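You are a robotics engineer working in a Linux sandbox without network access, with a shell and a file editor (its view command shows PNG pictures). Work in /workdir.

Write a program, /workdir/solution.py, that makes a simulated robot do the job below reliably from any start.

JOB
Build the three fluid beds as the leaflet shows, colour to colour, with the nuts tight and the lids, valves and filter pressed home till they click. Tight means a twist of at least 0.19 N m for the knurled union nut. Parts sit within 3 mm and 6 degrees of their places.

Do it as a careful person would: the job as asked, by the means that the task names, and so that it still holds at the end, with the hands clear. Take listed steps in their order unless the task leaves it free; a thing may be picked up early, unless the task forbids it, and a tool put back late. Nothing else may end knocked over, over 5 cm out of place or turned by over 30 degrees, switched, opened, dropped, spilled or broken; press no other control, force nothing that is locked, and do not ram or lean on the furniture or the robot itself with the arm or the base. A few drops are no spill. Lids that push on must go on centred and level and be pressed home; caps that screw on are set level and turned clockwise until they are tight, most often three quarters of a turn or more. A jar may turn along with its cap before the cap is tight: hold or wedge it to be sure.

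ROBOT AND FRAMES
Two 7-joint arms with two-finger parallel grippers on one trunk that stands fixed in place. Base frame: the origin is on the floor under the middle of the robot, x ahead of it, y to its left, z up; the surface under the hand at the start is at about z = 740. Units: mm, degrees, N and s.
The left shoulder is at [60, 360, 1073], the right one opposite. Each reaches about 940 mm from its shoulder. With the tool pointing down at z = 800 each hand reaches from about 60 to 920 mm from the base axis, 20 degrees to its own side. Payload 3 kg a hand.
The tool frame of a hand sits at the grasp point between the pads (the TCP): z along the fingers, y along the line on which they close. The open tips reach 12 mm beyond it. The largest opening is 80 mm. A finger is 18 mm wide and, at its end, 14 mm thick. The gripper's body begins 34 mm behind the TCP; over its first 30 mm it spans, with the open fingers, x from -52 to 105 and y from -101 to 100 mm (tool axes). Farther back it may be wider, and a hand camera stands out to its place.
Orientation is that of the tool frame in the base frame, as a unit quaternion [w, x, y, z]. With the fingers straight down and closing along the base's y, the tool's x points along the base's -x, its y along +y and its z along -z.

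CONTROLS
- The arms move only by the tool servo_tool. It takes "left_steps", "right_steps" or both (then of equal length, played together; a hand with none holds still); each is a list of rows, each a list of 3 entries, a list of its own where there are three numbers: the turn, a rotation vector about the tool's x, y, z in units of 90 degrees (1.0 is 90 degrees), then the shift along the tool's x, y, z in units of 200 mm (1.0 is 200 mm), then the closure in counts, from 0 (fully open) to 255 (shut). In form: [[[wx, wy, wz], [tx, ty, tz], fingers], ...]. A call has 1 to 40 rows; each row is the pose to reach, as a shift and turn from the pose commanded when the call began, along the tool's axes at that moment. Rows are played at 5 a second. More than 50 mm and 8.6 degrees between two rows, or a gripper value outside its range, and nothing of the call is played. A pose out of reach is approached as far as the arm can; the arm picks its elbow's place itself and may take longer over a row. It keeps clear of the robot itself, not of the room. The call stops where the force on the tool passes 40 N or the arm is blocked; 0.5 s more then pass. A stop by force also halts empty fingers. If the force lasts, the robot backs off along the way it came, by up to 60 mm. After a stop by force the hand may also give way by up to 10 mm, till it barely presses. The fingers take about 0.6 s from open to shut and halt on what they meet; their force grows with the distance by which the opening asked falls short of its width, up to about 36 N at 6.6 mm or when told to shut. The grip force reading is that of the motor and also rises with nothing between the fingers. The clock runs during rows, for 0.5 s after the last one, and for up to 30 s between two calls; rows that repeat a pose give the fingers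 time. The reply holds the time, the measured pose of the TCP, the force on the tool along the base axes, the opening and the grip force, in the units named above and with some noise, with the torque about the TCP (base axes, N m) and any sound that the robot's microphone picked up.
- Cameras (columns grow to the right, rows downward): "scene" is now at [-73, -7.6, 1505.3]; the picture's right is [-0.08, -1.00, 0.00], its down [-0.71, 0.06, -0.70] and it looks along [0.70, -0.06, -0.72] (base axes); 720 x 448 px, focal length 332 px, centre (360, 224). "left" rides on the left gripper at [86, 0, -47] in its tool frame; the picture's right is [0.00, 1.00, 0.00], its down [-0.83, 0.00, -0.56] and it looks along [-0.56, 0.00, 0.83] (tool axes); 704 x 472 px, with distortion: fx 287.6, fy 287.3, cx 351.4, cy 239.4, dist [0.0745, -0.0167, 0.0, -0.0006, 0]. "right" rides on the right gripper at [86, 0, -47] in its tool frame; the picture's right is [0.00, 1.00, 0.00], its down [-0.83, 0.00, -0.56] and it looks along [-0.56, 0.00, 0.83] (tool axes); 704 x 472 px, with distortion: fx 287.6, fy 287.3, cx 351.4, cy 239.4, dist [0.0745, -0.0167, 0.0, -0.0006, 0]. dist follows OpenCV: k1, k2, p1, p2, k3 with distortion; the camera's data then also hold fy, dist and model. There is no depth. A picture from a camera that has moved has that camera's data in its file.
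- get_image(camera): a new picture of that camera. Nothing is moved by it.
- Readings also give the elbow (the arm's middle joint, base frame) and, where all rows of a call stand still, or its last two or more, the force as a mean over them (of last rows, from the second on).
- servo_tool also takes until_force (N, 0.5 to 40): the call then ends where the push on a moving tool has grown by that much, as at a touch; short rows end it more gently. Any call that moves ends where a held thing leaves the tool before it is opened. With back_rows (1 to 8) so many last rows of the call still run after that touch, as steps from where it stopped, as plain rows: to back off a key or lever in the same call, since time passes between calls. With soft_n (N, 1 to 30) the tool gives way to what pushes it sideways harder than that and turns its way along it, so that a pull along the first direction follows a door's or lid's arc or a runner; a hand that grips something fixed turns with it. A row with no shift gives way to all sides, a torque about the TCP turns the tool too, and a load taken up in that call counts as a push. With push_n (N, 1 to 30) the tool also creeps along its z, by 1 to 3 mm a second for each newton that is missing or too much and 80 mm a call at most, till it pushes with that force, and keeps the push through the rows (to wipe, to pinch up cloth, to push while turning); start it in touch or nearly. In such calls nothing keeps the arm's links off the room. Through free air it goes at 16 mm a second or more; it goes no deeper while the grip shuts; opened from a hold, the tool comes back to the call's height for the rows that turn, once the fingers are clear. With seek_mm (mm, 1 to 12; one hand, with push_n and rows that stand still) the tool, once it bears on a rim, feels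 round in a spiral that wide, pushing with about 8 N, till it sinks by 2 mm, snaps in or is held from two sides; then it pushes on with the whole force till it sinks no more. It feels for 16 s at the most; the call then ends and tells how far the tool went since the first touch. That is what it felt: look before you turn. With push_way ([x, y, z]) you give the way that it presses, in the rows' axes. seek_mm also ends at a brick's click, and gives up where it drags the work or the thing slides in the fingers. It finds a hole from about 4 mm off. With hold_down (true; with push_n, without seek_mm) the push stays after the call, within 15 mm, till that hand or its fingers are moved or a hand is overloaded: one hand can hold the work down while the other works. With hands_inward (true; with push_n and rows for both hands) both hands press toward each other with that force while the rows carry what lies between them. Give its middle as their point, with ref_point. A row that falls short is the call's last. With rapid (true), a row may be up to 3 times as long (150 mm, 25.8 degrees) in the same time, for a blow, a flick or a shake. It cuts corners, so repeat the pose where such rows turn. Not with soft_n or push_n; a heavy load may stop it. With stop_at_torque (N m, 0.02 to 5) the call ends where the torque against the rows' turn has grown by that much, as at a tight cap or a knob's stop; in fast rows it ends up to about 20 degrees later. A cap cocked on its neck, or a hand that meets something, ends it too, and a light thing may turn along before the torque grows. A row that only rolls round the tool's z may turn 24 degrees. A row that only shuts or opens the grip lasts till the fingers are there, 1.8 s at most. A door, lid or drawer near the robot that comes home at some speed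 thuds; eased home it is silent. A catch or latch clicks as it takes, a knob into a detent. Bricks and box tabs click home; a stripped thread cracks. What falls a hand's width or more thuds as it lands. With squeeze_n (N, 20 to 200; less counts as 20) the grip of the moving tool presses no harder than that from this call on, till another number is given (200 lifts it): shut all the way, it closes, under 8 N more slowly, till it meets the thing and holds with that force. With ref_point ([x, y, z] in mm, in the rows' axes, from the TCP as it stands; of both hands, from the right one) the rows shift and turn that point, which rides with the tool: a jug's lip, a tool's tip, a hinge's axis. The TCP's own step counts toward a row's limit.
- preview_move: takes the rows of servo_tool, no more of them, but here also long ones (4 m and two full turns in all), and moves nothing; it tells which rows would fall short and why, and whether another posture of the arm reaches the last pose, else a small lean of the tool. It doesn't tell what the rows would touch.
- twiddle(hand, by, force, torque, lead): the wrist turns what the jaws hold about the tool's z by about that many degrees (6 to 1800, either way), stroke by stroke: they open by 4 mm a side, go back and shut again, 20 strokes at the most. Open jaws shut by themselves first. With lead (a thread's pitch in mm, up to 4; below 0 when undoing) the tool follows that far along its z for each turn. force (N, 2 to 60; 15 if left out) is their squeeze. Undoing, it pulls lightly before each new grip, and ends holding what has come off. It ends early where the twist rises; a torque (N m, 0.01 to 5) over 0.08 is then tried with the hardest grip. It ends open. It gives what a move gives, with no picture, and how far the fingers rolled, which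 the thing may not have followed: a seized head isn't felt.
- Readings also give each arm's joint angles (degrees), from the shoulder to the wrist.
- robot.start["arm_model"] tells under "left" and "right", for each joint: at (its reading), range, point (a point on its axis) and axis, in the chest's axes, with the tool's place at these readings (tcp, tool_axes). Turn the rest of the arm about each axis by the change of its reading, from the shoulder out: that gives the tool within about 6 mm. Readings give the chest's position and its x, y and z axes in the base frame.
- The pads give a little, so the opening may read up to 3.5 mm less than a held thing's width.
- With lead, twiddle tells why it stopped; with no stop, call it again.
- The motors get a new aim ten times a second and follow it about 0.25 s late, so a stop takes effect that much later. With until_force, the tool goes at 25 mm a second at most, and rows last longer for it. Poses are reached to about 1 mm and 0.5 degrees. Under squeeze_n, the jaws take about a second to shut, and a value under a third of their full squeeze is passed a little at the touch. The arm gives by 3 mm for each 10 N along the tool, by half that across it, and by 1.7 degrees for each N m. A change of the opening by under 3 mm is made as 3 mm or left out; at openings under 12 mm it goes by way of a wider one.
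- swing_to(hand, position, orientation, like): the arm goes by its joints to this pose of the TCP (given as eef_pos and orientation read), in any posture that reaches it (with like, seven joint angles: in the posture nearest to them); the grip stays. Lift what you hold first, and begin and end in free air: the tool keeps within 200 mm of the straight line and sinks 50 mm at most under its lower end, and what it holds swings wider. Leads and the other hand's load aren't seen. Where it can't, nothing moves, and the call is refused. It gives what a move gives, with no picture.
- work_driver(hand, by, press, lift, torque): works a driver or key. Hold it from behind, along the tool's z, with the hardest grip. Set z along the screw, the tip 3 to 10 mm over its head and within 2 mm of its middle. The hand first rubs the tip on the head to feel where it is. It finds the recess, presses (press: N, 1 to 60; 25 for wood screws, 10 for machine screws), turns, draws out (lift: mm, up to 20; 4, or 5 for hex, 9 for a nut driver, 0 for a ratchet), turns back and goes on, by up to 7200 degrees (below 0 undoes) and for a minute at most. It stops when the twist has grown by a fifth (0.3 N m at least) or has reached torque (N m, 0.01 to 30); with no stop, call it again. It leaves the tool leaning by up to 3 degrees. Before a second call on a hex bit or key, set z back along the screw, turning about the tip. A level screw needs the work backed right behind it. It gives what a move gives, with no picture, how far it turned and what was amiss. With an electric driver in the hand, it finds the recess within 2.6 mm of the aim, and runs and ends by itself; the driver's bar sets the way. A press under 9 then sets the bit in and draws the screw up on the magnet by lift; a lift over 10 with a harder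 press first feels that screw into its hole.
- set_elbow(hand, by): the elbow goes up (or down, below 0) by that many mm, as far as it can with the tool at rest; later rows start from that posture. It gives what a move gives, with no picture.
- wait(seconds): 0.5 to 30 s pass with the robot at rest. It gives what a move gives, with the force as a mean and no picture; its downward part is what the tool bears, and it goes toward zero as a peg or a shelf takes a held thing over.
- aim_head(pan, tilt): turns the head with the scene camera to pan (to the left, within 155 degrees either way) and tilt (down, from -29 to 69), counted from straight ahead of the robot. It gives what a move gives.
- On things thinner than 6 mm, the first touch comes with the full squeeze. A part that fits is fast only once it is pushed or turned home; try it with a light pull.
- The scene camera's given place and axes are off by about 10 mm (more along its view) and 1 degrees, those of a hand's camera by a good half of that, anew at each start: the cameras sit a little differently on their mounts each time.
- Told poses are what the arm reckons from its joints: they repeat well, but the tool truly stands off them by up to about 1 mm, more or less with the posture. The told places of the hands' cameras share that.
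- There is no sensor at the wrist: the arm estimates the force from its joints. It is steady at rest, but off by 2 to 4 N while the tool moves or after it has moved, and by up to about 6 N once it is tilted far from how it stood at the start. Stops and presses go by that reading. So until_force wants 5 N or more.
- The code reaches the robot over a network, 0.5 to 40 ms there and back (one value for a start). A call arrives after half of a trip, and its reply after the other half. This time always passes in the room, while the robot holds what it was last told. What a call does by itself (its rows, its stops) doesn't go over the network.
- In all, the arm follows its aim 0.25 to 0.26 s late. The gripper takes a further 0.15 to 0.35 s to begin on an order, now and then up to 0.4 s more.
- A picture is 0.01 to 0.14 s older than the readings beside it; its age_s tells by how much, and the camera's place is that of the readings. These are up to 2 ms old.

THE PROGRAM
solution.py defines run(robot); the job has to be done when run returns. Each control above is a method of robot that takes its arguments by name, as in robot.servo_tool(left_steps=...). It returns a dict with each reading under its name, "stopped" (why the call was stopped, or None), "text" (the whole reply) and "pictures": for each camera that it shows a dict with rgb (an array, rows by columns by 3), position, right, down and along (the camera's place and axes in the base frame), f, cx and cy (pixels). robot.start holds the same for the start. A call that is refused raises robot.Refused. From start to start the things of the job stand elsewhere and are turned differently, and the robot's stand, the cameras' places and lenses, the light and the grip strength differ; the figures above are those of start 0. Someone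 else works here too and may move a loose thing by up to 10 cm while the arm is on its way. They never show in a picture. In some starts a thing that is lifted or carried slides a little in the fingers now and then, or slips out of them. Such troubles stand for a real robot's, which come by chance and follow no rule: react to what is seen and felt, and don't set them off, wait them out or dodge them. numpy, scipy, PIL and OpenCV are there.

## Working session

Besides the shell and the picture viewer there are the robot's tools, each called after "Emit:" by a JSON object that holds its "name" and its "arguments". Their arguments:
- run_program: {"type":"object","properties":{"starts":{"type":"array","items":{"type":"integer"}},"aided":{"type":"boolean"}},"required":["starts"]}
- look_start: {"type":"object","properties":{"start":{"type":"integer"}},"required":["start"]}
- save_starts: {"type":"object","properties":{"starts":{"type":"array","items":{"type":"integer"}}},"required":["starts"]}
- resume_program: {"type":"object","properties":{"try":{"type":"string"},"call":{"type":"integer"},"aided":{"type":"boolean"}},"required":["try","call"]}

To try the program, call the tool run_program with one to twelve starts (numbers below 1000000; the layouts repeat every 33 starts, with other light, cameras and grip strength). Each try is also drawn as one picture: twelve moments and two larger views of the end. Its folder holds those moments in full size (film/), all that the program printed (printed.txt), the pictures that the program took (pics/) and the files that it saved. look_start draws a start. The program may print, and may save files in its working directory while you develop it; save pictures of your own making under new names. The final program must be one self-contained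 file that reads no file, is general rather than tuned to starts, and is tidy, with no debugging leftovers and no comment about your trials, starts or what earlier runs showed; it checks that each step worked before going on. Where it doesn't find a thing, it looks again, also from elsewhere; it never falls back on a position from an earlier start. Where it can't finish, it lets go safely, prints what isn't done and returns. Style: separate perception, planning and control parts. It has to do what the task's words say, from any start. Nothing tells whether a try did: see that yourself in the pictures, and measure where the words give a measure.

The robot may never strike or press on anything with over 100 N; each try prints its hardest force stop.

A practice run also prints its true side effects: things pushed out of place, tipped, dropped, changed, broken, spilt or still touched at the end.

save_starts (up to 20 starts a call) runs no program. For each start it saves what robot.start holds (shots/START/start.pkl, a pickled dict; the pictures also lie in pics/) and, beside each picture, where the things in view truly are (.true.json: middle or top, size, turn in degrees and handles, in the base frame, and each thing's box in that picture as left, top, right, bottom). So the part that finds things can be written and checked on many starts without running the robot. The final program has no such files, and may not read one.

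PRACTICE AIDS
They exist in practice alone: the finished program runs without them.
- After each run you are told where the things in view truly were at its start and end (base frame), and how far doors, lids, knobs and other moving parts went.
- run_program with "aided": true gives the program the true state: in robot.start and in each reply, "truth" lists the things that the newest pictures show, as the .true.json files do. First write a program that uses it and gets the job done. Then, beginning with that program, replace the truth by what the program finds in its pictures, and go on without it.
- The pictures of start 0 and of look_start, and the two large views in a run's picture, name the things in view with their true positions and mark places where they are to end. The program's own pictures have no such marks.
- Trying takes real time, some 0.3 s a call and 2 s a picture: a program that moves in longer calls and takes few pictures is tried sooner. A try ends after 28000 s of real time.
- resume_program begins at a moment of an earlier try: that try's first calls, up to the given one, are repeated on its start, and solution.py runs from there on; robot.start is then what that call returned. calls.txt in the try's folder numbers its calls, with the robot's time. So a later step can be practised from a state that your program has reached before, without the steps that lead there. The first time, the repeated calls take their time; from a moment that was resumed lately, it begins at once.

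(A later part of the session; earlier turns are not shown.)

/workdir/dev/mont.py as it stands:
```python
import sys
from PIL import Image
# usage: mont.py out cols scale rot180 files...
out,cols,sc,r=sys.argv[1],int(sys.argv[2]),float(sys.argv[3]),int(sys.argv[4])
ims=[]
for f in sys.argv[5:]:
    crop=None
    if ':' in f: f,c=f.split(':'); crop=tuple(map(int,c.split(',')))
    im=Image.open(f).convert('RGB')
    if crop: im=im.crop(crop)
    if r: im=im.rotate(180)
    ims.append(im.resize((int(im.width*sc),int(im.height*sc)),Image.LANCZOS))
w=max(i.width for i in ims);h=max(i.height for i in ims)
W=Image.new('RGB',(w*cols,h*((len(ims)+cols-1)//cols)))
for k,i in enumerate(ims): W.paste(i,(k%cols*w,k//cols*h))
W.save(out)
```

```bash
cd /workdir; P=runs/040_start135/pics; python dev/mont.py /tmp/m.png 4 0.55 0 $P/1094_left.png $P/1096_left.png $P/1099_left.png $P/1111_left.png $P/1113_left.png $P/1115_left.png $P/1117_left.png $P/1119_left.png $P/1121_left.png $P/1124_left.png $P/1127_left.png $P/1140_left.png $P/1143_left.png $P/1151_left.png $P/1255_left.png $P/1258_left.png; cat dev/order.txt; wc -l dev/src/*.py; grep -n -i "flip\|upside\|lid" dev/src/[a-h]*.py | cut -c1-210
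```

```text
a_head c_body b_view b2_colour d_manifold e_parts f_reach g_plan h_arm i_job
   147 dev/src/a_head.py
    52 dev/src/b2_colour.py
   121 dev/src/b_view.py
   137 dev/src/c_body.py
   180 dev/src/d_manifold.py
   491 dev/src/e_parts.py
   132 dev/src/f_reach.py
   536 dev/src/g_plan.py
   149 dev/src/h_arm.py
   539 dev/src/i_job.py
   121 dev/src/zz_debug.py
  2605 total
dev/src/a_head.py:47:    "lid": [(-7.5, 3.5, 20.3, 23.5, "own"), (3.5, 7.5, 0, 23.5, "own")],
dev/src/a_head.py:54:BEVELS = {"disc": 1.2, "ring": 1.3, "tube": 0.6, "nut": 0.6, "lid": 1.1, "valve": 0.6}
dev/src/a_head.py:55:KEY_COLOUR = {"disc": "cream", "ring": "black", "tube": "own", "nut": "grey", "lid": "own",
dev/src/a_head.py:63:           "lid": (79.5, 90.5), "valve": (9.3, 17.7), "filter": (18.8, 27.7)}
dev/src/a_head.py:114:    """Signed distance to a solid, from the distances beyond two of its faces that meet squarely."""
dev/src/d_manifold.py:94:        return np.min([solid.distance(points) for solid in [self.plate] + self.bodies], 0)
dev/src/e_parts.py:6:SPOTS = {"lid": (15, 0, 22, 0.8), "tube": (33, 0, 22, 0), "nut": (15, 20, 30, 0.8), "disc": (7, 0, 22, 0.8),
dev/src/e_parts.py:58:    solid = np.isfinite(depth)
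dev/src/e_parts.py:59:    points = view.place + rays * np.where(solid, depth, np.linalg.norm(body.centre - view.place))[..., None]
dev/src/e_parts.py:61:    halo = shown & ~solid & (cv2.dilate(solid.astype(np.uint8), np.ones((5, 5), np.uint8)) > 0)
dev/src/e_parts.py:72:                key, share = inside - outside, min((shown & solid).sum() / solid.sum(), 7 * patch.sum() / solid.sum())
dev/src/e_parts.py:197:    pads, slides = np.array([0.0, 0.0, 6.0]), grid_points(range(-8, 9, 2), [0], range(-4, 27, 2))
dev/src/e_parts.py:202:        match = colour_match(view, swung.carried(*pose), [], slides @ (pose[1] @ pivot).T)[0]
dev/src/e_parts.py:203:        match -= 0.005 * np.linalg.norm(slides, axis=1)
dev/src/e_parts.py:204:        guesses.append((match.max(), replace(swung, centre=swung.centre + pivot @ slides[match.argmax()])))
dev/src/e_parts.py:215:    slid = np.linalg.norm(across[::2]) > 4 or angle_between(seen.axis, held.axis) > 11
dev/src/e_parts.py:216:    if not slid:  # One picture tells little of the depth and the swing, so changes in them count for less.
dev/src/e_parts.py:219:    return seen, slid
dev/src/e_parts.py:268:        unknown = np.min([solid.distance(self.ground) for solid in known], 0) > 8
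dev/src/e_parts.py:423:    def solids(self, side=None, but=None):
dev/src/g_plan.py:14:TIP_HEIGHT = {"disc": 5.5, "ring": 4.5, "tube": 40.0, "nut": 12.0, "lid": 8.0, "valve": 25.0, "filter": 30.0}
dev/src/g_plan.py:27:SLANT_LIMIT = {"disc": 55, "ring": 55, "tube": 15, "nut": 42, "lid": 42, "valve": 40, "filter": 40}
dev/src/g_plan.py:36:# The room left under a carried part, in case it slides down in the fingers.
dev/src/g_plan.py:37:SLIDE_ROOM = 22.0
dev/src/g_plan.py:65:def clearance(points, solids, enough=20.0):
dev/src/g_plan.py:66:    for solid in solids:
dev/src/g_plan.py:67:        if not isinstance(solid, Body) or ((points - solid.centre) ** 2).sum(1).min() < (40 + enough) ** 2:
dev/src/g_plan.py:68:            enough = min(enough, float(solid.distance(points).min()))
dev/src/g_plan.py:167:    if part.kind in ("disc", "lid", "nut") and abs(part.axis[2]) > 0.99:
dev/src/g_plan.py:171:            for flip in (0, 180):
dev/src/g_plan.py:172:                yield outward + yaw + flip, place, width, width + 2 * abs(aside), 0.6 + 0.3 * (short + abs(aside))
dev/src/g_plan.py:231:    def solids_round(self, side, place):
dev/src/g_plan.py:232:        """All solids but those that are stacked at this place."""
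dev/src/g_plan.py:233:        return [solid for solid in self.bench.solids(side)
dev/src/g_plan.py:234:                if not (isinstance(solid, Body) and flat_distance(solid.centre, place) < 9)]
dev/src/g_plan.py:268:        solids, away = self.bench.solids(side, but=part), part.centre - reach.shoulder
dev/src/g_plan.py:281:                free = clearance(points, solids, 6.0)
dev/src/g_plan.py:284:                        and clearance(swept(points[:-len(HAND_BODY)], 25 * UP), solids, 2.0) > 1):
dev/src/g_plan.py:294:        solids = self.solids_round(side, frame.to_base(seat.centre))
dev/src/g_plan.py:298:            if (clearance(hand_at(position, rotation, 2 * held.radius + 12), solids) > room
dev/src/g_plan.py:328:        """Ways in which a part can slide to where a hand can take it, the best first."""
dev/src/g_plan.py:329:        solids, yaw = self.bench.solids(but=part), self.bench.manifold().frame.yaw
dev/src/g_plan.py:331:        squeeze, ways = min(clearance(points, solids), 0) - 1.5, []
dev/src/g_plan.py:335:            if clearance(swept(points, way), solids) > squeeze:
dev/src/g_plan.py:336:                cramped = np.mean(np.min([solid.distance(around) for solid in solids], 0) < 1)
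dev/src/g_plan.py:346:        solids = self.bench.solids(but=part)
dev/src/g_plan.py:358:                        and clearance(swept(hand, 30 * UP), solids + [part], 2.0) > 1.3
dev/src/g_plan.py:359:                        and clearance(swept(hand, way), solids, 2.0) > 1.3
dev/src/g_plan.py:369:        room = np.min([solid.distance(spots + 5 * UP) for solid in bench.solids(side)], 0)
dev/src/g_plan.py:377:        bench, solids, steps = self.bench, self.bench.solids(side), list(HEIGHTS)
dev/src/g_plan.py:385:            if not self.within_reach(side, *pose, 25) or clearance(hand_at(*pose, 70), solids) < 8:
dev/src/g_plan.py:424:            solids = without.bench.solids(side)
dev/src/g_plan.py:427:                return clearance(hand_at(*plan.pose(yaw), 68), solids) > 4 and self.comfortable(side, *plan.pose(yaw))
dev/src/g_plan.py:449:        solids = self.solids_round(side, part.centre)
dev/src/g_plan.py:454:            if (clearance(hand_at(position - 5 * UP, rotation, opening), solids) > 4
dev/src/g_plan.py:461:        solids = self.bench.solids(side)
dev/src/g_plan.py:465:                    and clearance(hand_at(position, rotation, 80), solids) > 15):
dev/src/g_plan.py:474:        hazard = (3 * ramp(np.min([solid.distance(ground) for solid in bench.solids(side)], 0), 40, 20)
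dev/src/g_plan.py:498:        solids, reach, heights, lift = self.bench.solids(side), self.reaches[side], [], 0
dev/src/g_plan.py:499:        solids.remove(self.bench.wall)
dev/src/g_plan.py:505:            while (clearance(points + lift * UP, solids) < room or clearance(points + (lift - sag) * UP, solids) <= 0
dev/src/g_plan.py:506:                   or clearance(forearm + lift * UP, solids, 99) < reach.FOREARM_RADIUS + room):
dev/src/g_plan.py:526:        reach, sag = self.reaches[side], SLIDE_ROOM if held else 10.0
```

View /tmp/m.png

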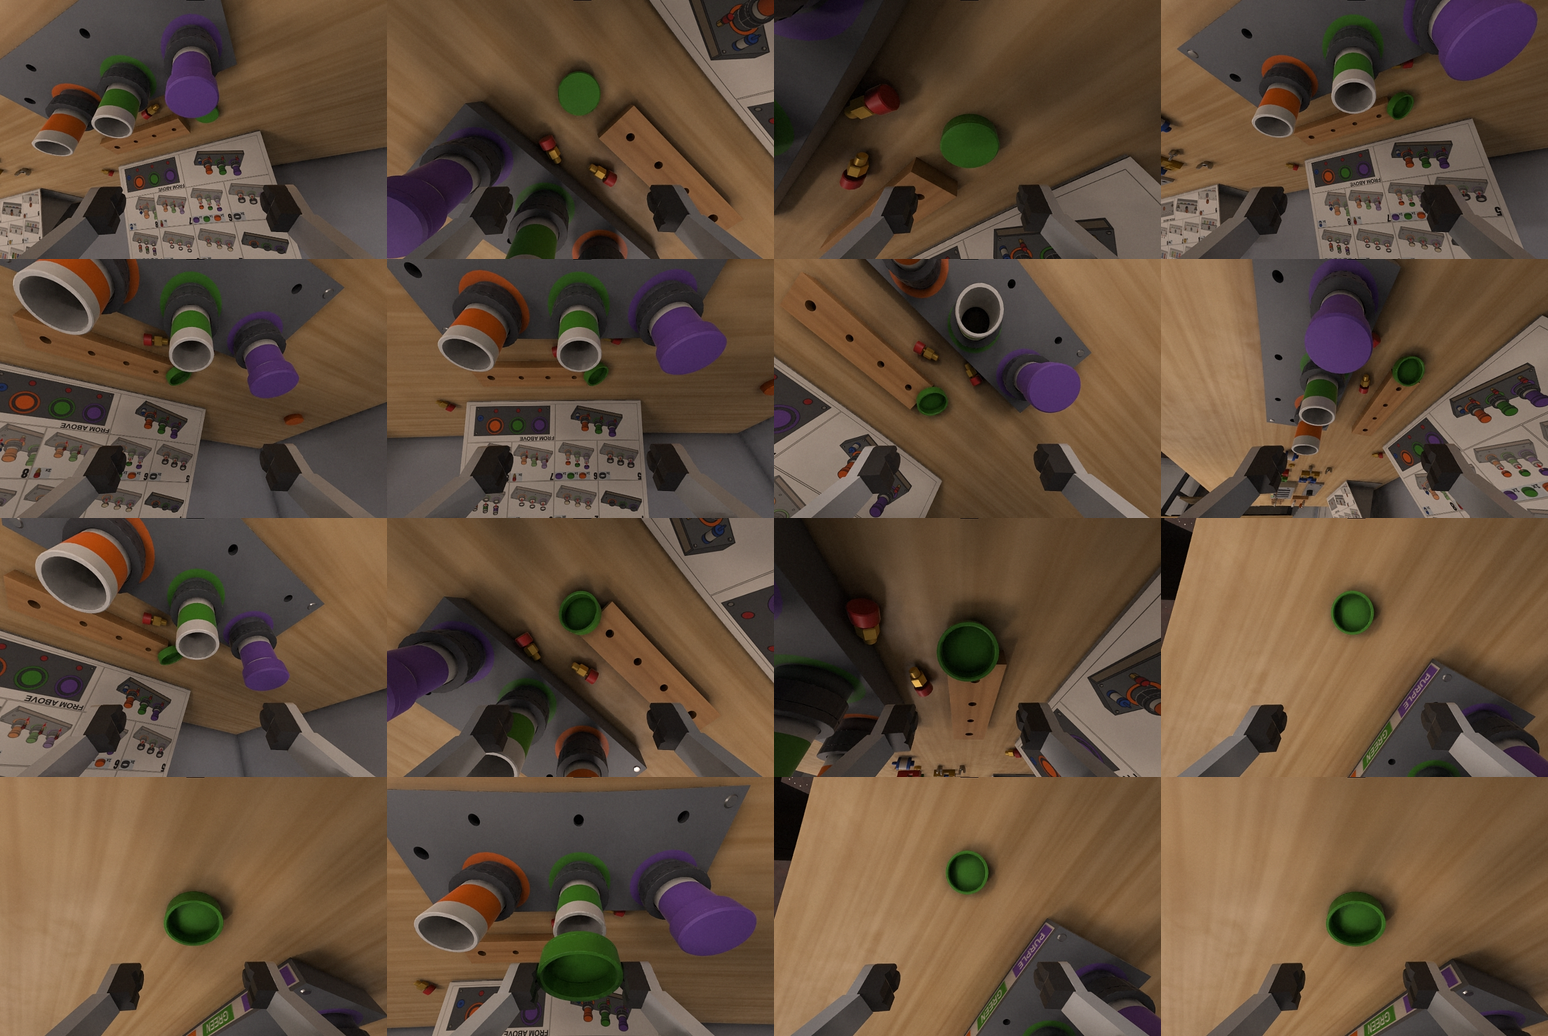

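```bash
cd /workdir; sed -n 1,250p dev/src/e_parts.py
```

```text
# ======================================================================================
# Perception: the parts and what else is on the table
# ======================================================================================

# How a part shows in a map of its key colour: height, inner and outer radius, weight of the surround.
SPOTS = {"lid": (15, 0, 22, 0.8), "tube": (33, 0, 22, 0), "nut": (15, 20, 30, 0.8), "disc": (7, 0, 22, 0.8),
         "filter": (15, 0, 28, 0), "valve": (7, 0, 8, 0.8), "ring": (7, 16, 23, 0.8)}
FAIR_MERIT, SURE_MERIT = 0.47, 0.62
SIGHT_RANGE = 430.0


def vantage(sight, slanting):
    """How well a camera sees along this line: the nearer and steeper the better, but a tube's band needs a slant."""
    height, aside = sight[..., 2], np.hypot(sight[..., 0], sight[..., 1])
    return 300 * (np.minimum(height, 2 * aside) if slanting else height) / (height ** 2 + aside ** 2)


class Map:
    """A patch of the table seen from above."""

    def __init__(self, low, high, cell):
        self.low, self.cell = np.array(low[:2], float), cell
        xs, ys = (np.arange(low[i], high[i], cell) for i in range(2))
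        self.points = np.stack(np.broadcast_arrays(xs[:, None], ys[None], 0.0), -1)

    def index(self, points):
        cells = np.clip(np.rint((points[..., :2] - self.low) / self.cell), 0, np.array(self.points.shape[:2]) - 1)
        return cells[..., 0].astype(int), cells[..., 1].astype(int)

    def blend(self, views, heights, images_of, manifold, slanting=False):
        """Means of several images of each view over a surface, in favour of the views with the best vantage."""
        points = self.points + np.multiply.outer(heights, UP)
        total, weights = 0.0, 1e-3
        for view in views:
            pixels, sight = view.project(points), view.place - points
            seen = view.lookup(view.clear, pixels) > 0
            seen[seen] = ~manifold.hides(points[seen], view.place)
            weight = seen * vantage(sight, slanting) ** 3
            total = total + weight * np.array([view.lookup(image, pixels) for image in images_of(view)])
            weights = weights + weight
        return (total / weights).astype(np.float32)


def unhidden(view, points, screens):
    return view.sees(points) & ~np.any([screen.hides(points, view.place) for screen in screens], 0)


def colour_match(view, body, screens, shifts=np.zeros((1, 3))):
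    """How well the part's colours fill its shape and end at its outline, for each shift of it.

    Also gives how fully the part and its key colour show, from 0 to 1.
    """
    sight = unit(body.centre - view.place)
    u, v = Body("", body.centre, sight).across()
    steps = np.linspace(-1, 1, 37) * (max(body.extent(way) for way in (u, v, -u, -v)) + 5)
    rays = unit(body.centre - view.place + steps[:, None, None] * u + steps[None, :, None] * v)
    depth, layer = body.hits(view.place, rays)
    solid = np.isfinite(depth)
    points = view.place + rays * np.where(solid, depth, np.linalg.norm(body.centre - view.place))[..., None]
    shown, pixels = unhidden(view, points, screens), view.project(points)
    halo = shown & ~solid & (cv2.dilate(solid.astype(np.uint8), np.ones((5, 5), np.uint8)) > 0)
    moves = (view.project(body.centre + shifts) - view.project(body.centre))[:, None]
    total, key, weights, share = np.zeros(len(shifts)), np.zeros(len(shifts)), 1e-9, 0.0
    for colour in {entry[4] for entry in body.layers}:
        patch = shown & np.isin(layer, [i for i, entry in enumerate(body.layers) if entry[4] == colour])
        if patch.any() and halo.any():
            image, weight = likeness(view, body.paint(colour)), np.sqrt(patch.sum())
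            inside, outside = (view.lookup(image, pixels[area] + moves).mean(1, dtype=float)
                               for area in (patch, halo))
            total, weights = total + weight * (inside - outside), weights + weight
            if colour == KEY_COLOUR[body.kind]:
                key, share = inside - outside, min((shown & solid).sum() / solid.sum(), 7 * patch.sum() / solid.sum())
    return np.minimum(total / weights, 3 * key), float(share)


def mean_match(views, body, screens, shifts=np.zeros((1, 3))):
    matches, shares = zip(*(colour_match(view, body, screens, shifts) for view in views))
    return np.dot(shares, matches) / max(sum(shares), 0.3)


def is_gone(part, view, screens, least_share=0.6):
    """Whether a view shows a part's place clearly, and the part not in it."""
    if np.linalg.norm(part.centre - view.place) > 380 or not view.sees(part.centre):
        return False
    match, share = colour_match(view, part, screens, grid_points([-2, 0, 2], [-2, 0, 2], [0]))
    return share > least_share and match.max() < 0.12


def fit_body(views, body, screens, slack, reaches=(5, 3, 2, 2)):
    """Lays a part's outline on the pictures' edges.

    `slack` is how far it may be off sideways, in height and in tilt. Gives the fitted part, and for
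    each point of its outline that shows, the clarity of the nearest edge and its distance in pixels.
    """
    start = body
    weight = 1 / np.r_[slack[0], slack[0], slack[1], np.radians([slack[2]] * 2)] ** 2
    for reach in reaches:
        found, pivots = [np.zeros((0, 7))], np.array(body.across())
        for view in views:
            points, tangents = body.outline(view.place, 1.2 if body.radius < 15 else 2.5)
            shown = unhidden(view, points, screens)
            if shown.any():
                offset, gain, clarity = view.find_edges(points[shown], tangents[shown], reach)
                tilting = np.cross(points[shown] - body.centre, gain) @ pivots.T
                found.append(np.column_stack([gain, tilting, offset, clarity]))
        rows, (offsets, clarity) = np.vstack(found)[:, :5], np.vstack(found).T[5:]
        if len(rows) < 15:
            return body, np.zeros(1), np.zeros(1)
        trust = np.sqrt(clarity)
        step = robust_step(rows * trust[:, None], offsets * trust, 0.3 * reach * (trust + 1e-6), weight,
                           np.r_[start.centre - body.centre, pivots @ np.cross(body.axis, start.axis)])
        body = replace(body, centre=body.centre + step[:3],
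                       axis=Rotation.from_rotvec(step[3:] @ pivots).apply(body.axis))
    return body, clarity, np.abs(offsets - rows @ step)


def resting_axes(kind, propped):
    """The ways in which a part can point when it rests freely, or propped on other things."""
    two_sided = kind in ("disc", "ring")
    axes = [UP] if two_sided else [UP, -UP]
    if propped or not two_sided:
        axes += [direction(azimuth, LYING_SLOPE.get(kind, 0.0)) for azimuth in range(0, 360, 20)]
    if propped:
        axes += [direction(azimuth, sign * slope) for sign in (1, -1)[:2 - two_sided]
                 for slope, step in ((18, 20), (37, 24), (56, 30), (73, 60)) for azimuth in range(0, 360, step)]
    return axes


def key_offset(kind):
    """Where along its axis a part shows its key colour."""
    return float(np.mean([layer[:2] for layer in SHAPES[kind] if layer[4] == KEY_COLOUR[kind]]))


def best_views(views, point, screens, slanting):
    """The three nearest views that show the place round this point, steeply or at a slant."""
    probes = circle(point, 18, 8)[0]

    def worth(view):
        return unhidden(view, probes, screens).mean() ** 2 * vantage(view.place - point, slanting)

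    return sorted((view for view in views if worth(view) > 0), key=worth, reverse=True)[:3]


def colour_spots(patch, image, kind):
    """Places where a blended colour map looks like this kind of part, the likeliest first."""
    _, inner, outer, contrast = SPOTS[kind]
    steps = np.arange(-18, 19) * patch.cell
    radial = np.hypot(steps[:, None], steps[None])
    core = (radial >= inner) & (radial <= outer)
    around = ~core & (radial < outer + 8)
    response = cv2.filter2D(image, -1, core / core.sum() - contrast * around / around.sum())
    response = cv2.GaussianBlur(response, (0, 0), 0.5 if contrast else 3.0)
    peaks = np.argwhere((response >= maximum_filter(response, 13)) & (response > 0.03))
    return [patch.points[i, j] for i, j in sorted(peaks, key=lambda ij: -response[tuple(ij)])]


def refine(views, body, screens):
    """Fits a part that rests near the given pose; gives it and its merit from 0 to 1."""
    body, clarity, misses = fit_body(views, body, screens, (20.0, 1.0, 3.0 if body.tilt < 5 else 15.0))
    on_edges = np.mean((clarity > 0) & (misses < 1))
    return body, float(np.sqrt(on_edges * max(mean_match(views, body, screens)[0], 0.25 * on_edges)))


def merit_of(fit):
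    return fit[1]


def at_rest(body, eye, floor):
    """The part as it would rest freely on this floor and look most alike from the eye."""
    lying = direction(heading(body.axis), LYING_SLOPE.get(body.kind, 0.0))
    resting = replace(body, axis=max((UP, -UP, lying), key=lambda axis: axis @ body.axis)).resting_on(floor)
    rise, sight = resting.centre[2] - body.centre[2], eye - body.centre
    return replace(resting, centre=body.centre + sight * rise / sight[2])


def settled(body, eye, floor):
    """The part at rest, if that is near its pose."""
    resting = at_rest(body, eye, floor)
    near = angle_between(resting.axis, body.axis) < 8 and -3 < resting.centre[2] - body.centre[2] < 6
    return resting if near else body.resting_on(max(floor, body.foot))


def best_fit(view, guesses, screens, slack):
    """Fits guesses at a part's pose to one close view, in favour of the first; None if the part isn't there."""
    fits = []
    for guess in guesses:
        body, clarity, misses = fit_body([view], guess, screens, slack, (8, 6, 4, 3, 2, 2))
        match, on_edges = mean_match([view], body, screens)[0], np.mean((clarity > 0) & (misses < 1))
        if on_edges > 0.35 and on_edges + match > 0.74:
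            favour = 1.12 if guess is guesses[0] else 1.0
            fits.append((body, favour * np.mean(clarity * np.exp(-misses ** 2)) * (match + 0.5)))
    return max(fits, key=merit_of, default=(None, 0))[0]


def find_held(view, held, pose):
    """How a part sits in the tool's frame, and whether it has left the pose in which it was gripped."""
    pads, slides = np.array([0.0, 0.0, 6.0]), grid_points(range(-8, 9, 2), [0], range(-4, 27, 2))
    guesses = []
    for swing in range(-60, 61, 10):
        pivot = turn([0, 1, 0], swing)
        swung = held.carried(pads - pivot @ pads, pivot)
        match = colour_match(view, swung.carried(*pose), [], slides @ (pose[1] @ pivot).T)[0]
        match -= 0.005 * np.linalg.norm(slides, axis=1)
        guesses.append((match.max(), replace(swung, centre=swung.centre + pivot @ slides[match.argmax()])))
    sight = unit(held.centre - CAMERA_PLACE)
    guesses = [held] + [replace(body, centre=body.centre + depth * sight) for depth in (-4, 0, 4)
                        for _, body in sorted(guesses, key=lambda guess: -guess[0])[:3]]
    seen = best_fit(view, [body.carried(*pose) for body in guesses], [], (1.0, 1.0, 3.0))
    if seen is None:
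        return held, True
    seen = seen.held_by(*pose)
    seen.axis = centred(seen).axis
    depth = (seen.centre - held.centre) @ sight
    across = seen.centre - held.centre - depth * sight
    slid = np.linalg.norm(across[::2]) > 4 or angle_between(seen.axis, held.axis) > 11
    if not slid:  # One picture tells little of the depth and the swing, so changes in them count for less.
        seen.centre += ((0.25 if held.kind == "valve" else 0.5) * np.clip(depth, -3, 3) - depth) * sight
        seen.axis = unit(seen.axis + 4 * held.axis)
    return seen, slid


def find_seated(view, seat, manifold):
    """The part in a seat, which may stand too high or cocked there; None if the seat is empty."""
    place = manifold.frame.to_base(seat.centre)
    if seat.kind == "ring":  # A socket's rim looks much like a ring, but doesn't hide the disc's edge.
        edge = circle(place - 4 * UP, 19.5, 60)[0]
        dark = view.lookup(likeness(view, "black"), view.project(edge[unhidden(view, edge, [manifold])]))
        if dark.sum() <= 0.7 * len(dark):
            return None
    guesses = [replace(seat, centre=place + rise * UP) for rise in (0, 3, 6, 9, 12, 16, 20)]
    if seat.kind in ("valve", "filter"):
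        mouth = at_height(place, manifold.frame.origin[2])
        leans = [turn(direction(azimuth), 10) for azimuth in range(0, 360, 45)]
        guesses += [guess.carried(mouth - lean @ mouth, lean) for guess in guesses[:4] for lean in leans]
    return best_fit(view, guesses, [manifold], (0.1, 5.0, 3.0))


def find_rack(views, manifold):
    """The valve rack, told from the table's wood by its row of holes; None if it isn't there."""
    frame = Frame(at_height(manifold.frame.origin, manifold.table + RACK_HEIGHT), manifold.frame.yaw)
    pattern = np.array([[0, y, 0] for y in RACK_HOLE_Y])
    for span, cell, yaws in ((360, 2.5, np.arange(-90, 90, 3)), (5, 0.5, np.arange(-3, 3.1, 0.25))):
        patch = Map(frame.origin - span - 90, frame.origin + span + 90, max(cell, 1.0))
        _, blue, light = patch.blend(views, frame.origin[2], hues, manifold)
        size = round(10 / patch.cell)
        rim = cv2.circle(np.zeros((2 * size + 1,) * 2, np.uint8), (size, size), size, 1)
        holes = np.clip(cv2.erode(light, rim) - light, 0, 0.5) * (cv2.dilate(blue, rim) < 0.12)
        holes = cv2.GaussianBlur(holes, (0, 0), 3 / patch.cell)

        def score(origins, rotation):
```

```bash
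cd /workdir; sed -n 290,491p dev/src/e_parts.py; cat dev/src/c_body.py
```

```text
        cells = [cv2.distanceTransform((self.heights < height).astype(np.uint8), cv2.DIST_L2, 5)
                 for height in self.LEVELS[1:]]
        self.field = np.clip(np.stack(cells, -1) - 1, 0, 100) * self.CELL

    def distance(self, points):
        above = np.maximum(points[..., 2:] - self.table - self.LEVELS[1:], 0)
        return np.hypot(self.field[self.patch.index(points)], above).min(-1)

    def rules_out(self, place):
        """Whether a place lies off the table or on something large, as the leaflet's pictures of the parts do."""
        covered = np.mean(self.heights[self.patch.index(circle(place, 45, 24)[0])] > 0)
        return covered > 0.6 or self.to_edge[self.patch.index(place)] < 10

    def wall(self, frame):
        """The wall that runs a little beyond the table's left edge."""
        edge = frame.from_base(self.ground[self.to_edge > 0])[:, 1].max()
        return Block(Frame(at_height(frame.origin, 2500), frame.yaw), (-2000, 2000), (edge + 32, edge + 1000))


class Finder:
    """Looks for loose parts in a few views, among the things that are known to be on the bench."""

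    def __init__(self, bench, views, side, known):
        self.bench, self.views, self.known = bench, views, list(known)
        self.manifold, self.floor_at = bench.manifold(side), partial(bench.floor_at, side=side)

    def screens(self, place):
        return [self.manifold] + [part for part in self.known if flat_distance(part.centre, place) < 110]

    def top_at(self, points):
        top = self.floor_at(points)
        for body in self.manifold.bodies + self.known:
            over = np.linalg.norm((points - body.centre)[..., :2], axis=-1) < body.radius - 3
            top = np.maximum(top, over * body.top)
        return top

    def resting_heights(self, body, shifts, propped):
        """Heights at which a part may rest, for each shift of it."""
        on_floor, on_end = self.floor_at(body.centre + shifts) + body.extent(-UP), body.tilt in (0, 180)
        if propped:
            points = body.rim_points() + shifts[:, None]
            on_top = body.centre[2] + (self.top_at(points) - points[..., 2]).max(1)
            return [on_top, np.maximum(on_top - 8, self.manifold.table + body.extent(-UP))] + [on_floor] * on_end
        return [on_floor] + [on_floor - STUB_LENGTH] * (body.kind in ("valve", "filter") and body.tilt == 0)

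    def examine(self, kind, colour, spot, propped):
        """The pose of a part that best explains a spot of colour, and its merit."""
        screens = self.screens(spot)
        point = at_height(spot, (self.top_at if propped else self.floor_at)(spot) + 8)
        views = best_views(self.views, point, screens, slanting=kind == "tube")
        if all(np.linalg.norm(view.place - point) > SIGHT_RANGE for view in views):
            return None, 0.0
        steps = np.linspace(-1, 1, 15) * (28 if kind == "tube" or propped else 14)
        shifts, nudges = grid_points(steps, steps, [0]), grid_points(range(-4, 5), range(-4, 5), [0])
        guesses = []
        for axis in resting_axes(kind, propped):
            body = Body(kind, point - key_offset(kind) * axis, axis, colour)
            for heights in self.resting_heights(body, shifts, propped):
                centres = at_height(body.centre, 0) + shifts + heights[:, None] * UP
                middle = at_height(body.centre, heights.max())
                best = centres[mean_match(views, replace(body, centre=middle), screens, centres - middle).argmax()]
                match = mean_match(views, replace(body, centre=best), screens, nudges)
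                guesses.append((match.max(), replace(body, centre=best + nudges[match.argmax()])))
        guesses.sort(key=lambda guess: -guess[0])
        best = max((refine(views, body, screens) for _, body in guesses[:10 if propped else 2]), key=merit_of)
        return refine(views, best[0], screens) if propped else best

    def in_range(self, spot):
        return any(np.linalg.norm(view.place - at_height(spot, TABLE_Z + 30)) < SIGHT_RANGE for view in self.views)

    def is_taken(self, kind, place, propped):
        """Whether something else is known to be at this place. A ring can hold a small part."""
        if self.bench.clutter.rules_out(place):
            return True
        if propped:
            fitted = [replace(body, centre=self.manifold.frame.to_base(body.centre)) for body in self.bench.fitted]
            return any(flat_distance(place, other.centre) < 9 for other in self.known + fitted if other.kind == kind)
        return any(flat_distance(place, other.centre) < 0.8 * other.radius + 8
                   for other in self.known + self.manifold.bodies
                   if other.kind == kind or "ring" not in (kind, other.kind) or other.radius > 23)

    def colour_maps(self, patch, names):
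        maps = {}
        for height in {SPOTS[kind][0] for kind, _ in names}:
            level = [(kind, colour) for kind, colour in names if SPOTS[kind][0] == height]
            colours = [colour or KEY_COLOUR[kind] for kind, colour in level]
            maps.update(zip(level, patch.blend(self.views, self.floor_at(patch.points) + height,
                                               lambda view: [likeness(view, colour) for colour in colours],
                                               self.manifold, slanting=level[0][0] == "tube")))
        return maps

    def find(self, wanted, propped):
        """Adds the wanted parts, counted by (kind, colour), to those known as far as they are found; gives them all."""
        patch = Map(self.bench.low, self.bench.high, 3.0)
        maps = self.colour_maps(patch, wanted)
        for kind, colour in sorted(wanted, key=lambda name: list(SPOTS).index(name[0])):
            count, fair = wanted[kind, colour], []
            spots = [spot for spot in colour_spots(patch, maps[kind, colour], kind)
                     if self.in_range(spot) and not self.is_taken(kind, spot, propped)]
            for spot in spots[:count + 9]:
                body, merit = self.examine(kind, colour, spot, propped)
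                if merit > FAIR_MERIT + 0.08 * propped and not self.is_taken(kind, body.centre, propped):
                    rivals = [fit for fit in fair if flat_distance(body.centre, fit[0].centre) < 16]
                    fair = [fit for fit in fair if fit not in rivals] + [max(rivals + [(body, merit)], key=merit_of)]
                if sum(merit > SURE_MERIT + 0.08 * propped for _, merit in fair) >= count:
                    break
            self.known += [body for body, _ in sorted(fair, key=merit_of)[-count:]]
        return self.known


class Bench:
    """What is known of the table. Each arm has its own frame for the manifold, since each errs in its own way."""

    EXTENT = np.array([[-380.0, -660.0, 0.0], [400.0, 580.0, 0.0]])

    def __init__(self, frames, seats, views):
        self.frames, self.seats = frames, seats
        self.fitted, self.loose, self.lost = [], [], []
        manifold = self.manifold()
        self.low, self.high = manifold.frame.origin + self.EXTENT
        self.rack = find_rack(views, manifold)
        self.clutter = Clutter(views, self.low, self.high, manifold.table, self.blocks())
        self.wall = self.clutter.wall(manifold.frame)
        self.search(views)

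    def manifold(self, side=None):
        frames = [self.frames[side]] if side else list(self.frames.values())
        frame = Frame(np.mean([f.origin for f in frames], 0), float(np.mean([f.yaw for f in frames])))
        return Manifold(frame, self.fitted)

    def blocks(self, side=None):
        return [self.manifold(side).plate] + ([self.rack] if self.rack else [])

    def solids(self, side=None, but=None):
        loose = [part for part in self.loose if part is not but]
        return self.blocks(side) + self.manifold(side).bodies + [self.clutter, self.wall] + loose

    def floor_at(self, points, side=None):
        floor = np.full(np.shape(points)[:-1], self.manifold(side).table)
        for block in self.blocks(side):
            floor = np.where(block.beyond(points) < 0, block.frame.origin[2], floor)
        return floor

    def open_seats(self):
        return [seat for seat in self.seats if not any(
            body.kind == seat.kind and flat_distance(body.centre, seat.centre) < 1 for body in self.fitted)]

    def missing(self):
        return Counter(seat.name for seat in self.seats) - Counter(body.name for body in self.fitted + self.loose)

    def lose(self, part):
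        """Gives up what was believed about a part, but for the place at which to look for it."""
        self.loose = [other for other in self.loose if other is not part]
        self.lost.append(part)

    def unfit(self, body):
        """Counts a part as lost that was taken to be in its seat."""
        self.fitted.remove(body)
        self.lose(replace(body, centre=self.manifold().frame.to_base(body.centre)))

    def search(self, views, side=None, propped=False):
        """Gives up the parts that are no longer in their places, and looks for all that are missing."""
        for part in self.loose:
            if is_gone(part, views[-1], [self.manifold(side)] + [other for other in self.loose if other is not part]):
                self.lose(part)
        self.check_tubes(views[-1], side)
        if self.missing():
            self.loose = Finder(self, views, side, self.loose).find(self.missing(), propped)
            self.clutter.carve([], self.loose)

    def check_tubes(self, view, side, screens=()):
        """Gives up the tubes that have left their seats, as they easily do until their nuts are screwed down."""
        frame = self.manifold(side).frame
        for tube in [body for body in self.fitted if body.kind == "tube"]:
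            nuts = [body for body in self.fitted if body.kind == "nut" and flat_distance(body.centre, tube.centre) < 1]
            others = [Manifold(frame, [body for body in self.fitted if body is not tube]), *self.loose, *screens]
            if (all(nut.centre[2] > HEIGHTS["nut"][0] + NUT_TRAVEL / 2 for nut in nuts)
                    and is_gone(replace(tube, centre=frame.to_base(tube.centre)), view, others, least_share=0.45)):
                for body in nuts + [tube]:
                    self.unfit(body)

    def measure(self, part, views, side):
        """Brings a part's pose up to date from close views; raises Trouble if it isn't there."""
        self.search(views[-1:], side)
        if part in self.loose:
            finder = Finder(self, views, side, [other for other in self.loose if other is not part])
            screens, shifts = finder.screens(part.centre), grid_points(range(-10, 11), range(-10, 11), [0])
            moved = replace(part, centre=part.centre + shifts[mean_match(views, part, screens, shifts).argmax()])
            guesses = part, moved, at_rest(moved, views[-1].place, finder.floor_at(moved.centre))
            better, merit = max((refine(views, guess, screens) for guess in guesses), key=merit_of)
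            if len(views) > 1:
                other = refine(views, replace(better, axis=-better.axis), screens)
                if merit < 0.72:
                    spot = part.centre + key_offset(part.kind) * part.axis
                    other = max(other, finder.examine(part.kind, part.colour, spot, True), key=merit_of)
                better, merit = other if merit_of(other) > max(merit, FAIR_MERIT) + 0.08 else (better, merit)
            if merit > 0.36:
                better = settled(better, views[-1].place, finder.floor_at(better.centre))
                part.centre, part.axis = better.centre, better.axis
                return
            self.lose(part)
        raise Trouble(f"the {part} is no longer where it was")
@dataclass(eq=False)
class Body:
    """A part and its pose."""
    kind: str
    centre: np.ndarray
    axis: np.ndarray = field(default_factory=UP.copy)
    colour: str = ""

    def __str__(self):
        return f"{self.colour} {self.kind}".strip()

    @property
    def name(self):
        return self.kind, self.colour

    @property
    def layers(self):
        return SHAPES[self.kind]

    @property
    def radius(self):
        return max(layer[3] for layer in self.layers)

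    @property
    def tilt(self):
        return angle_between(self.axis, UP)

    @property
    def top(self):
        return self.centre[2] + self.extent(UP)

    @property
    def foot(self):
        return self.centre[2] - self.extent(-UP)

    def paint(self, colour):
        return self.colour if colour == "own" else colour

    def extent(self, way):
        """How far it reaches from its centre in this direction."""
        along = float(way @ self.axis)
        across = np.sqrt(max(1 - along ** 2, 0))
        return max(max(start * along, end * along) + outer * across for start, end, _, outer, _ in self.layers)

    def resting_on(self, floor):
        return replace(self, centre=at_height(self.centre, floor + self.extent(-UP)))

    def carried(self, position, rotation):
        """From the frame of a tool at this pose to the base frame."""
        return replace(self, centre=rotation @ self.centre + position, axis=rotation @ self.axis)

    def held_by(self, position, rotation):
        return self.carried(-rotation.T @ position, rotation.T)

    def girth(self, start, end):
        return 2 * max(layer[3] for layer in self.layers if layer[1] > start and layer[0] < end)

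    def rim_points(self):
        u, v = self.across()
        outward = circle(np.zeros(3), 1.0, 12)[0][:, :2] @ np.array([u, v])
        return np.vstack([self.centre + along * self.axis + layer[3] * outward
                          for layer in self.layers for along in layer[:2]])

    def across(self):
        first = unit(np.cross(self.axis, np.eye(3)[np.abs(self.axis).argmin()]))
        return first, np.cross(self.axis, first)

    def distance(self, points, hollow=False):
        """Signed distance of points to the part; its bore counts as filled unless it is taken as hollow."""
        local = points - self.centre
        along = local @ self.axis
        radial = np.sqrt(np.maximum((local ** 2).sum(-1) - along ** 2, 0))
        return np.min([corner_distance(np.maximum(radial - outer, inner - radial) if hollow else radial - outer,
                                       np.maximum(start - along, along - end))
                       for start, end, inner, outer, _ in self.layers], 0)

    def hits(self, eye, rays):
        """For each ray, how far it goes to the part (inf if it misses) and the layer met (-1 in the bore)."""
        local = eye - self.centre
        height, climb = local @ self.axis, rays @ self.axis + 1e-9
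        square = np.maximum(1 - climb ** 2, 1e-9)
        nearest = (height * climb - rays @ local) / square
        miss = local @ local - height ** 2 - square * nearest ** 2
        depth, layer = np.full(climb.shape, np.inf), np.full(climb.shape, -1)
        for index, (start, end, inner, outer, _) in enumerate(self.layers):
            ends = (start - height) / climb, (end - height) / climb
            wall, bore = (np.sqrt(np.maximum(r ** 2 - miss, 0) / square) for r in (outer - 0.05, inner))
            enter = np.maximum(np.minimum(*ends), nearest - wall)
            in_bore = np.abs(enter - nearest) < bore
            enter = np.where(in_bore, nearest + bore, enter)
            first = (enter < np.minimum(np.maximum(*ends), nearest + wall)) & (enter < depth)
            depth, layer = np.where(first, enter, depth), np.where(first, np.where(in_bore, -1, index), layer)
        return depth, layer

    def hides(self, points, eye):
        return self.hits(eye, unit(points - eye))[0] < np.linalg.norm(points - eye, axis=-1) - 0.8

    def outline(self, eye, spacing=2.0):
        """Points on the edges that show from the eye, and the edges' directions there."""
        u, v = self.across()
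        bevel, first, last = BEVELS.get(self.kind, 0.0), self.layers[0], self.layers[-1]
        rims = {(first[0], first[2], 0), (first[0], first[3], bevel), (last[1], last[2], 0), (last[1], last[3], bevel)}
        rims |= {(below[1], layer[3], 0) for below, above in zip(self.layers, self.layers[1:])
                 if below[3:] != above[3:] for layer in (below, above)}
        points, tangents, insets = [], [], []
        for along, radius, inset in sorted(rims):
            angles = np.linspace(0, 2 * np.pi, int(2 * np.pi * radius / spacing), endpoint=False)[:, None]
            outward = np.cos(angles) * u + np.sin(angles) * v
            points.append(self.centre + along * self.axis + radius * outward)
            tangents.append(np.cross(self.axis, outward))
            sight = eye - points[-1]
            steep = np.abs(sight @ self.axis) > np.abs((sight * outward).sum(1))
            insets.append(inset * np.where(steep[:, None], np.sign(along) * self.axis, outward))
        sideways = np.cross(self.axis, eye - self.centre)
        away = np.linalg.norm(sideways)
        for start, end, _, radius, _ in self.layers:
            if away > radius + 1:
                share = radius / away
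                spine = self.centre + np.arange(start + 0.7, end - 0.5, spacing)[:, None] * self.axis
                for side in (1, -1):
                    outward = side * np.sqrt(1 - share ** 2) * sideways + share * np.cross(sideways, self.axis)
                    points.append(spine + share * outward)
                    tangents.append(np.tile(self.axis, (len(spine), 1)))
                    insets.append(np.zeros_like(spine))
        points, tangents, insets = np.vstack(points), np.vstack(tangents), np.vstack(insets)
        shown = ~self.hides(points, eye)
        return (points - insets)[shown], tangents[shown]


def plan_seats(colours):
    """Every part in its finished place, in the manifold's frame and the leaflet's order."""
    seats = []
    for kind, (home, _) in HEIGHTS.items():
        places = {"valve": VALVE_HOLES, "filter": [FILTER_HOLE]}.get(kind, [(0, y) for y in SOCKET_Y])
        seats += [Body(kind, at_height(place, home), colour=colour if KEY_COLOUR[kind] == "own" else "")
                  for place, colour in zip(places, colours)]
    return seats
```

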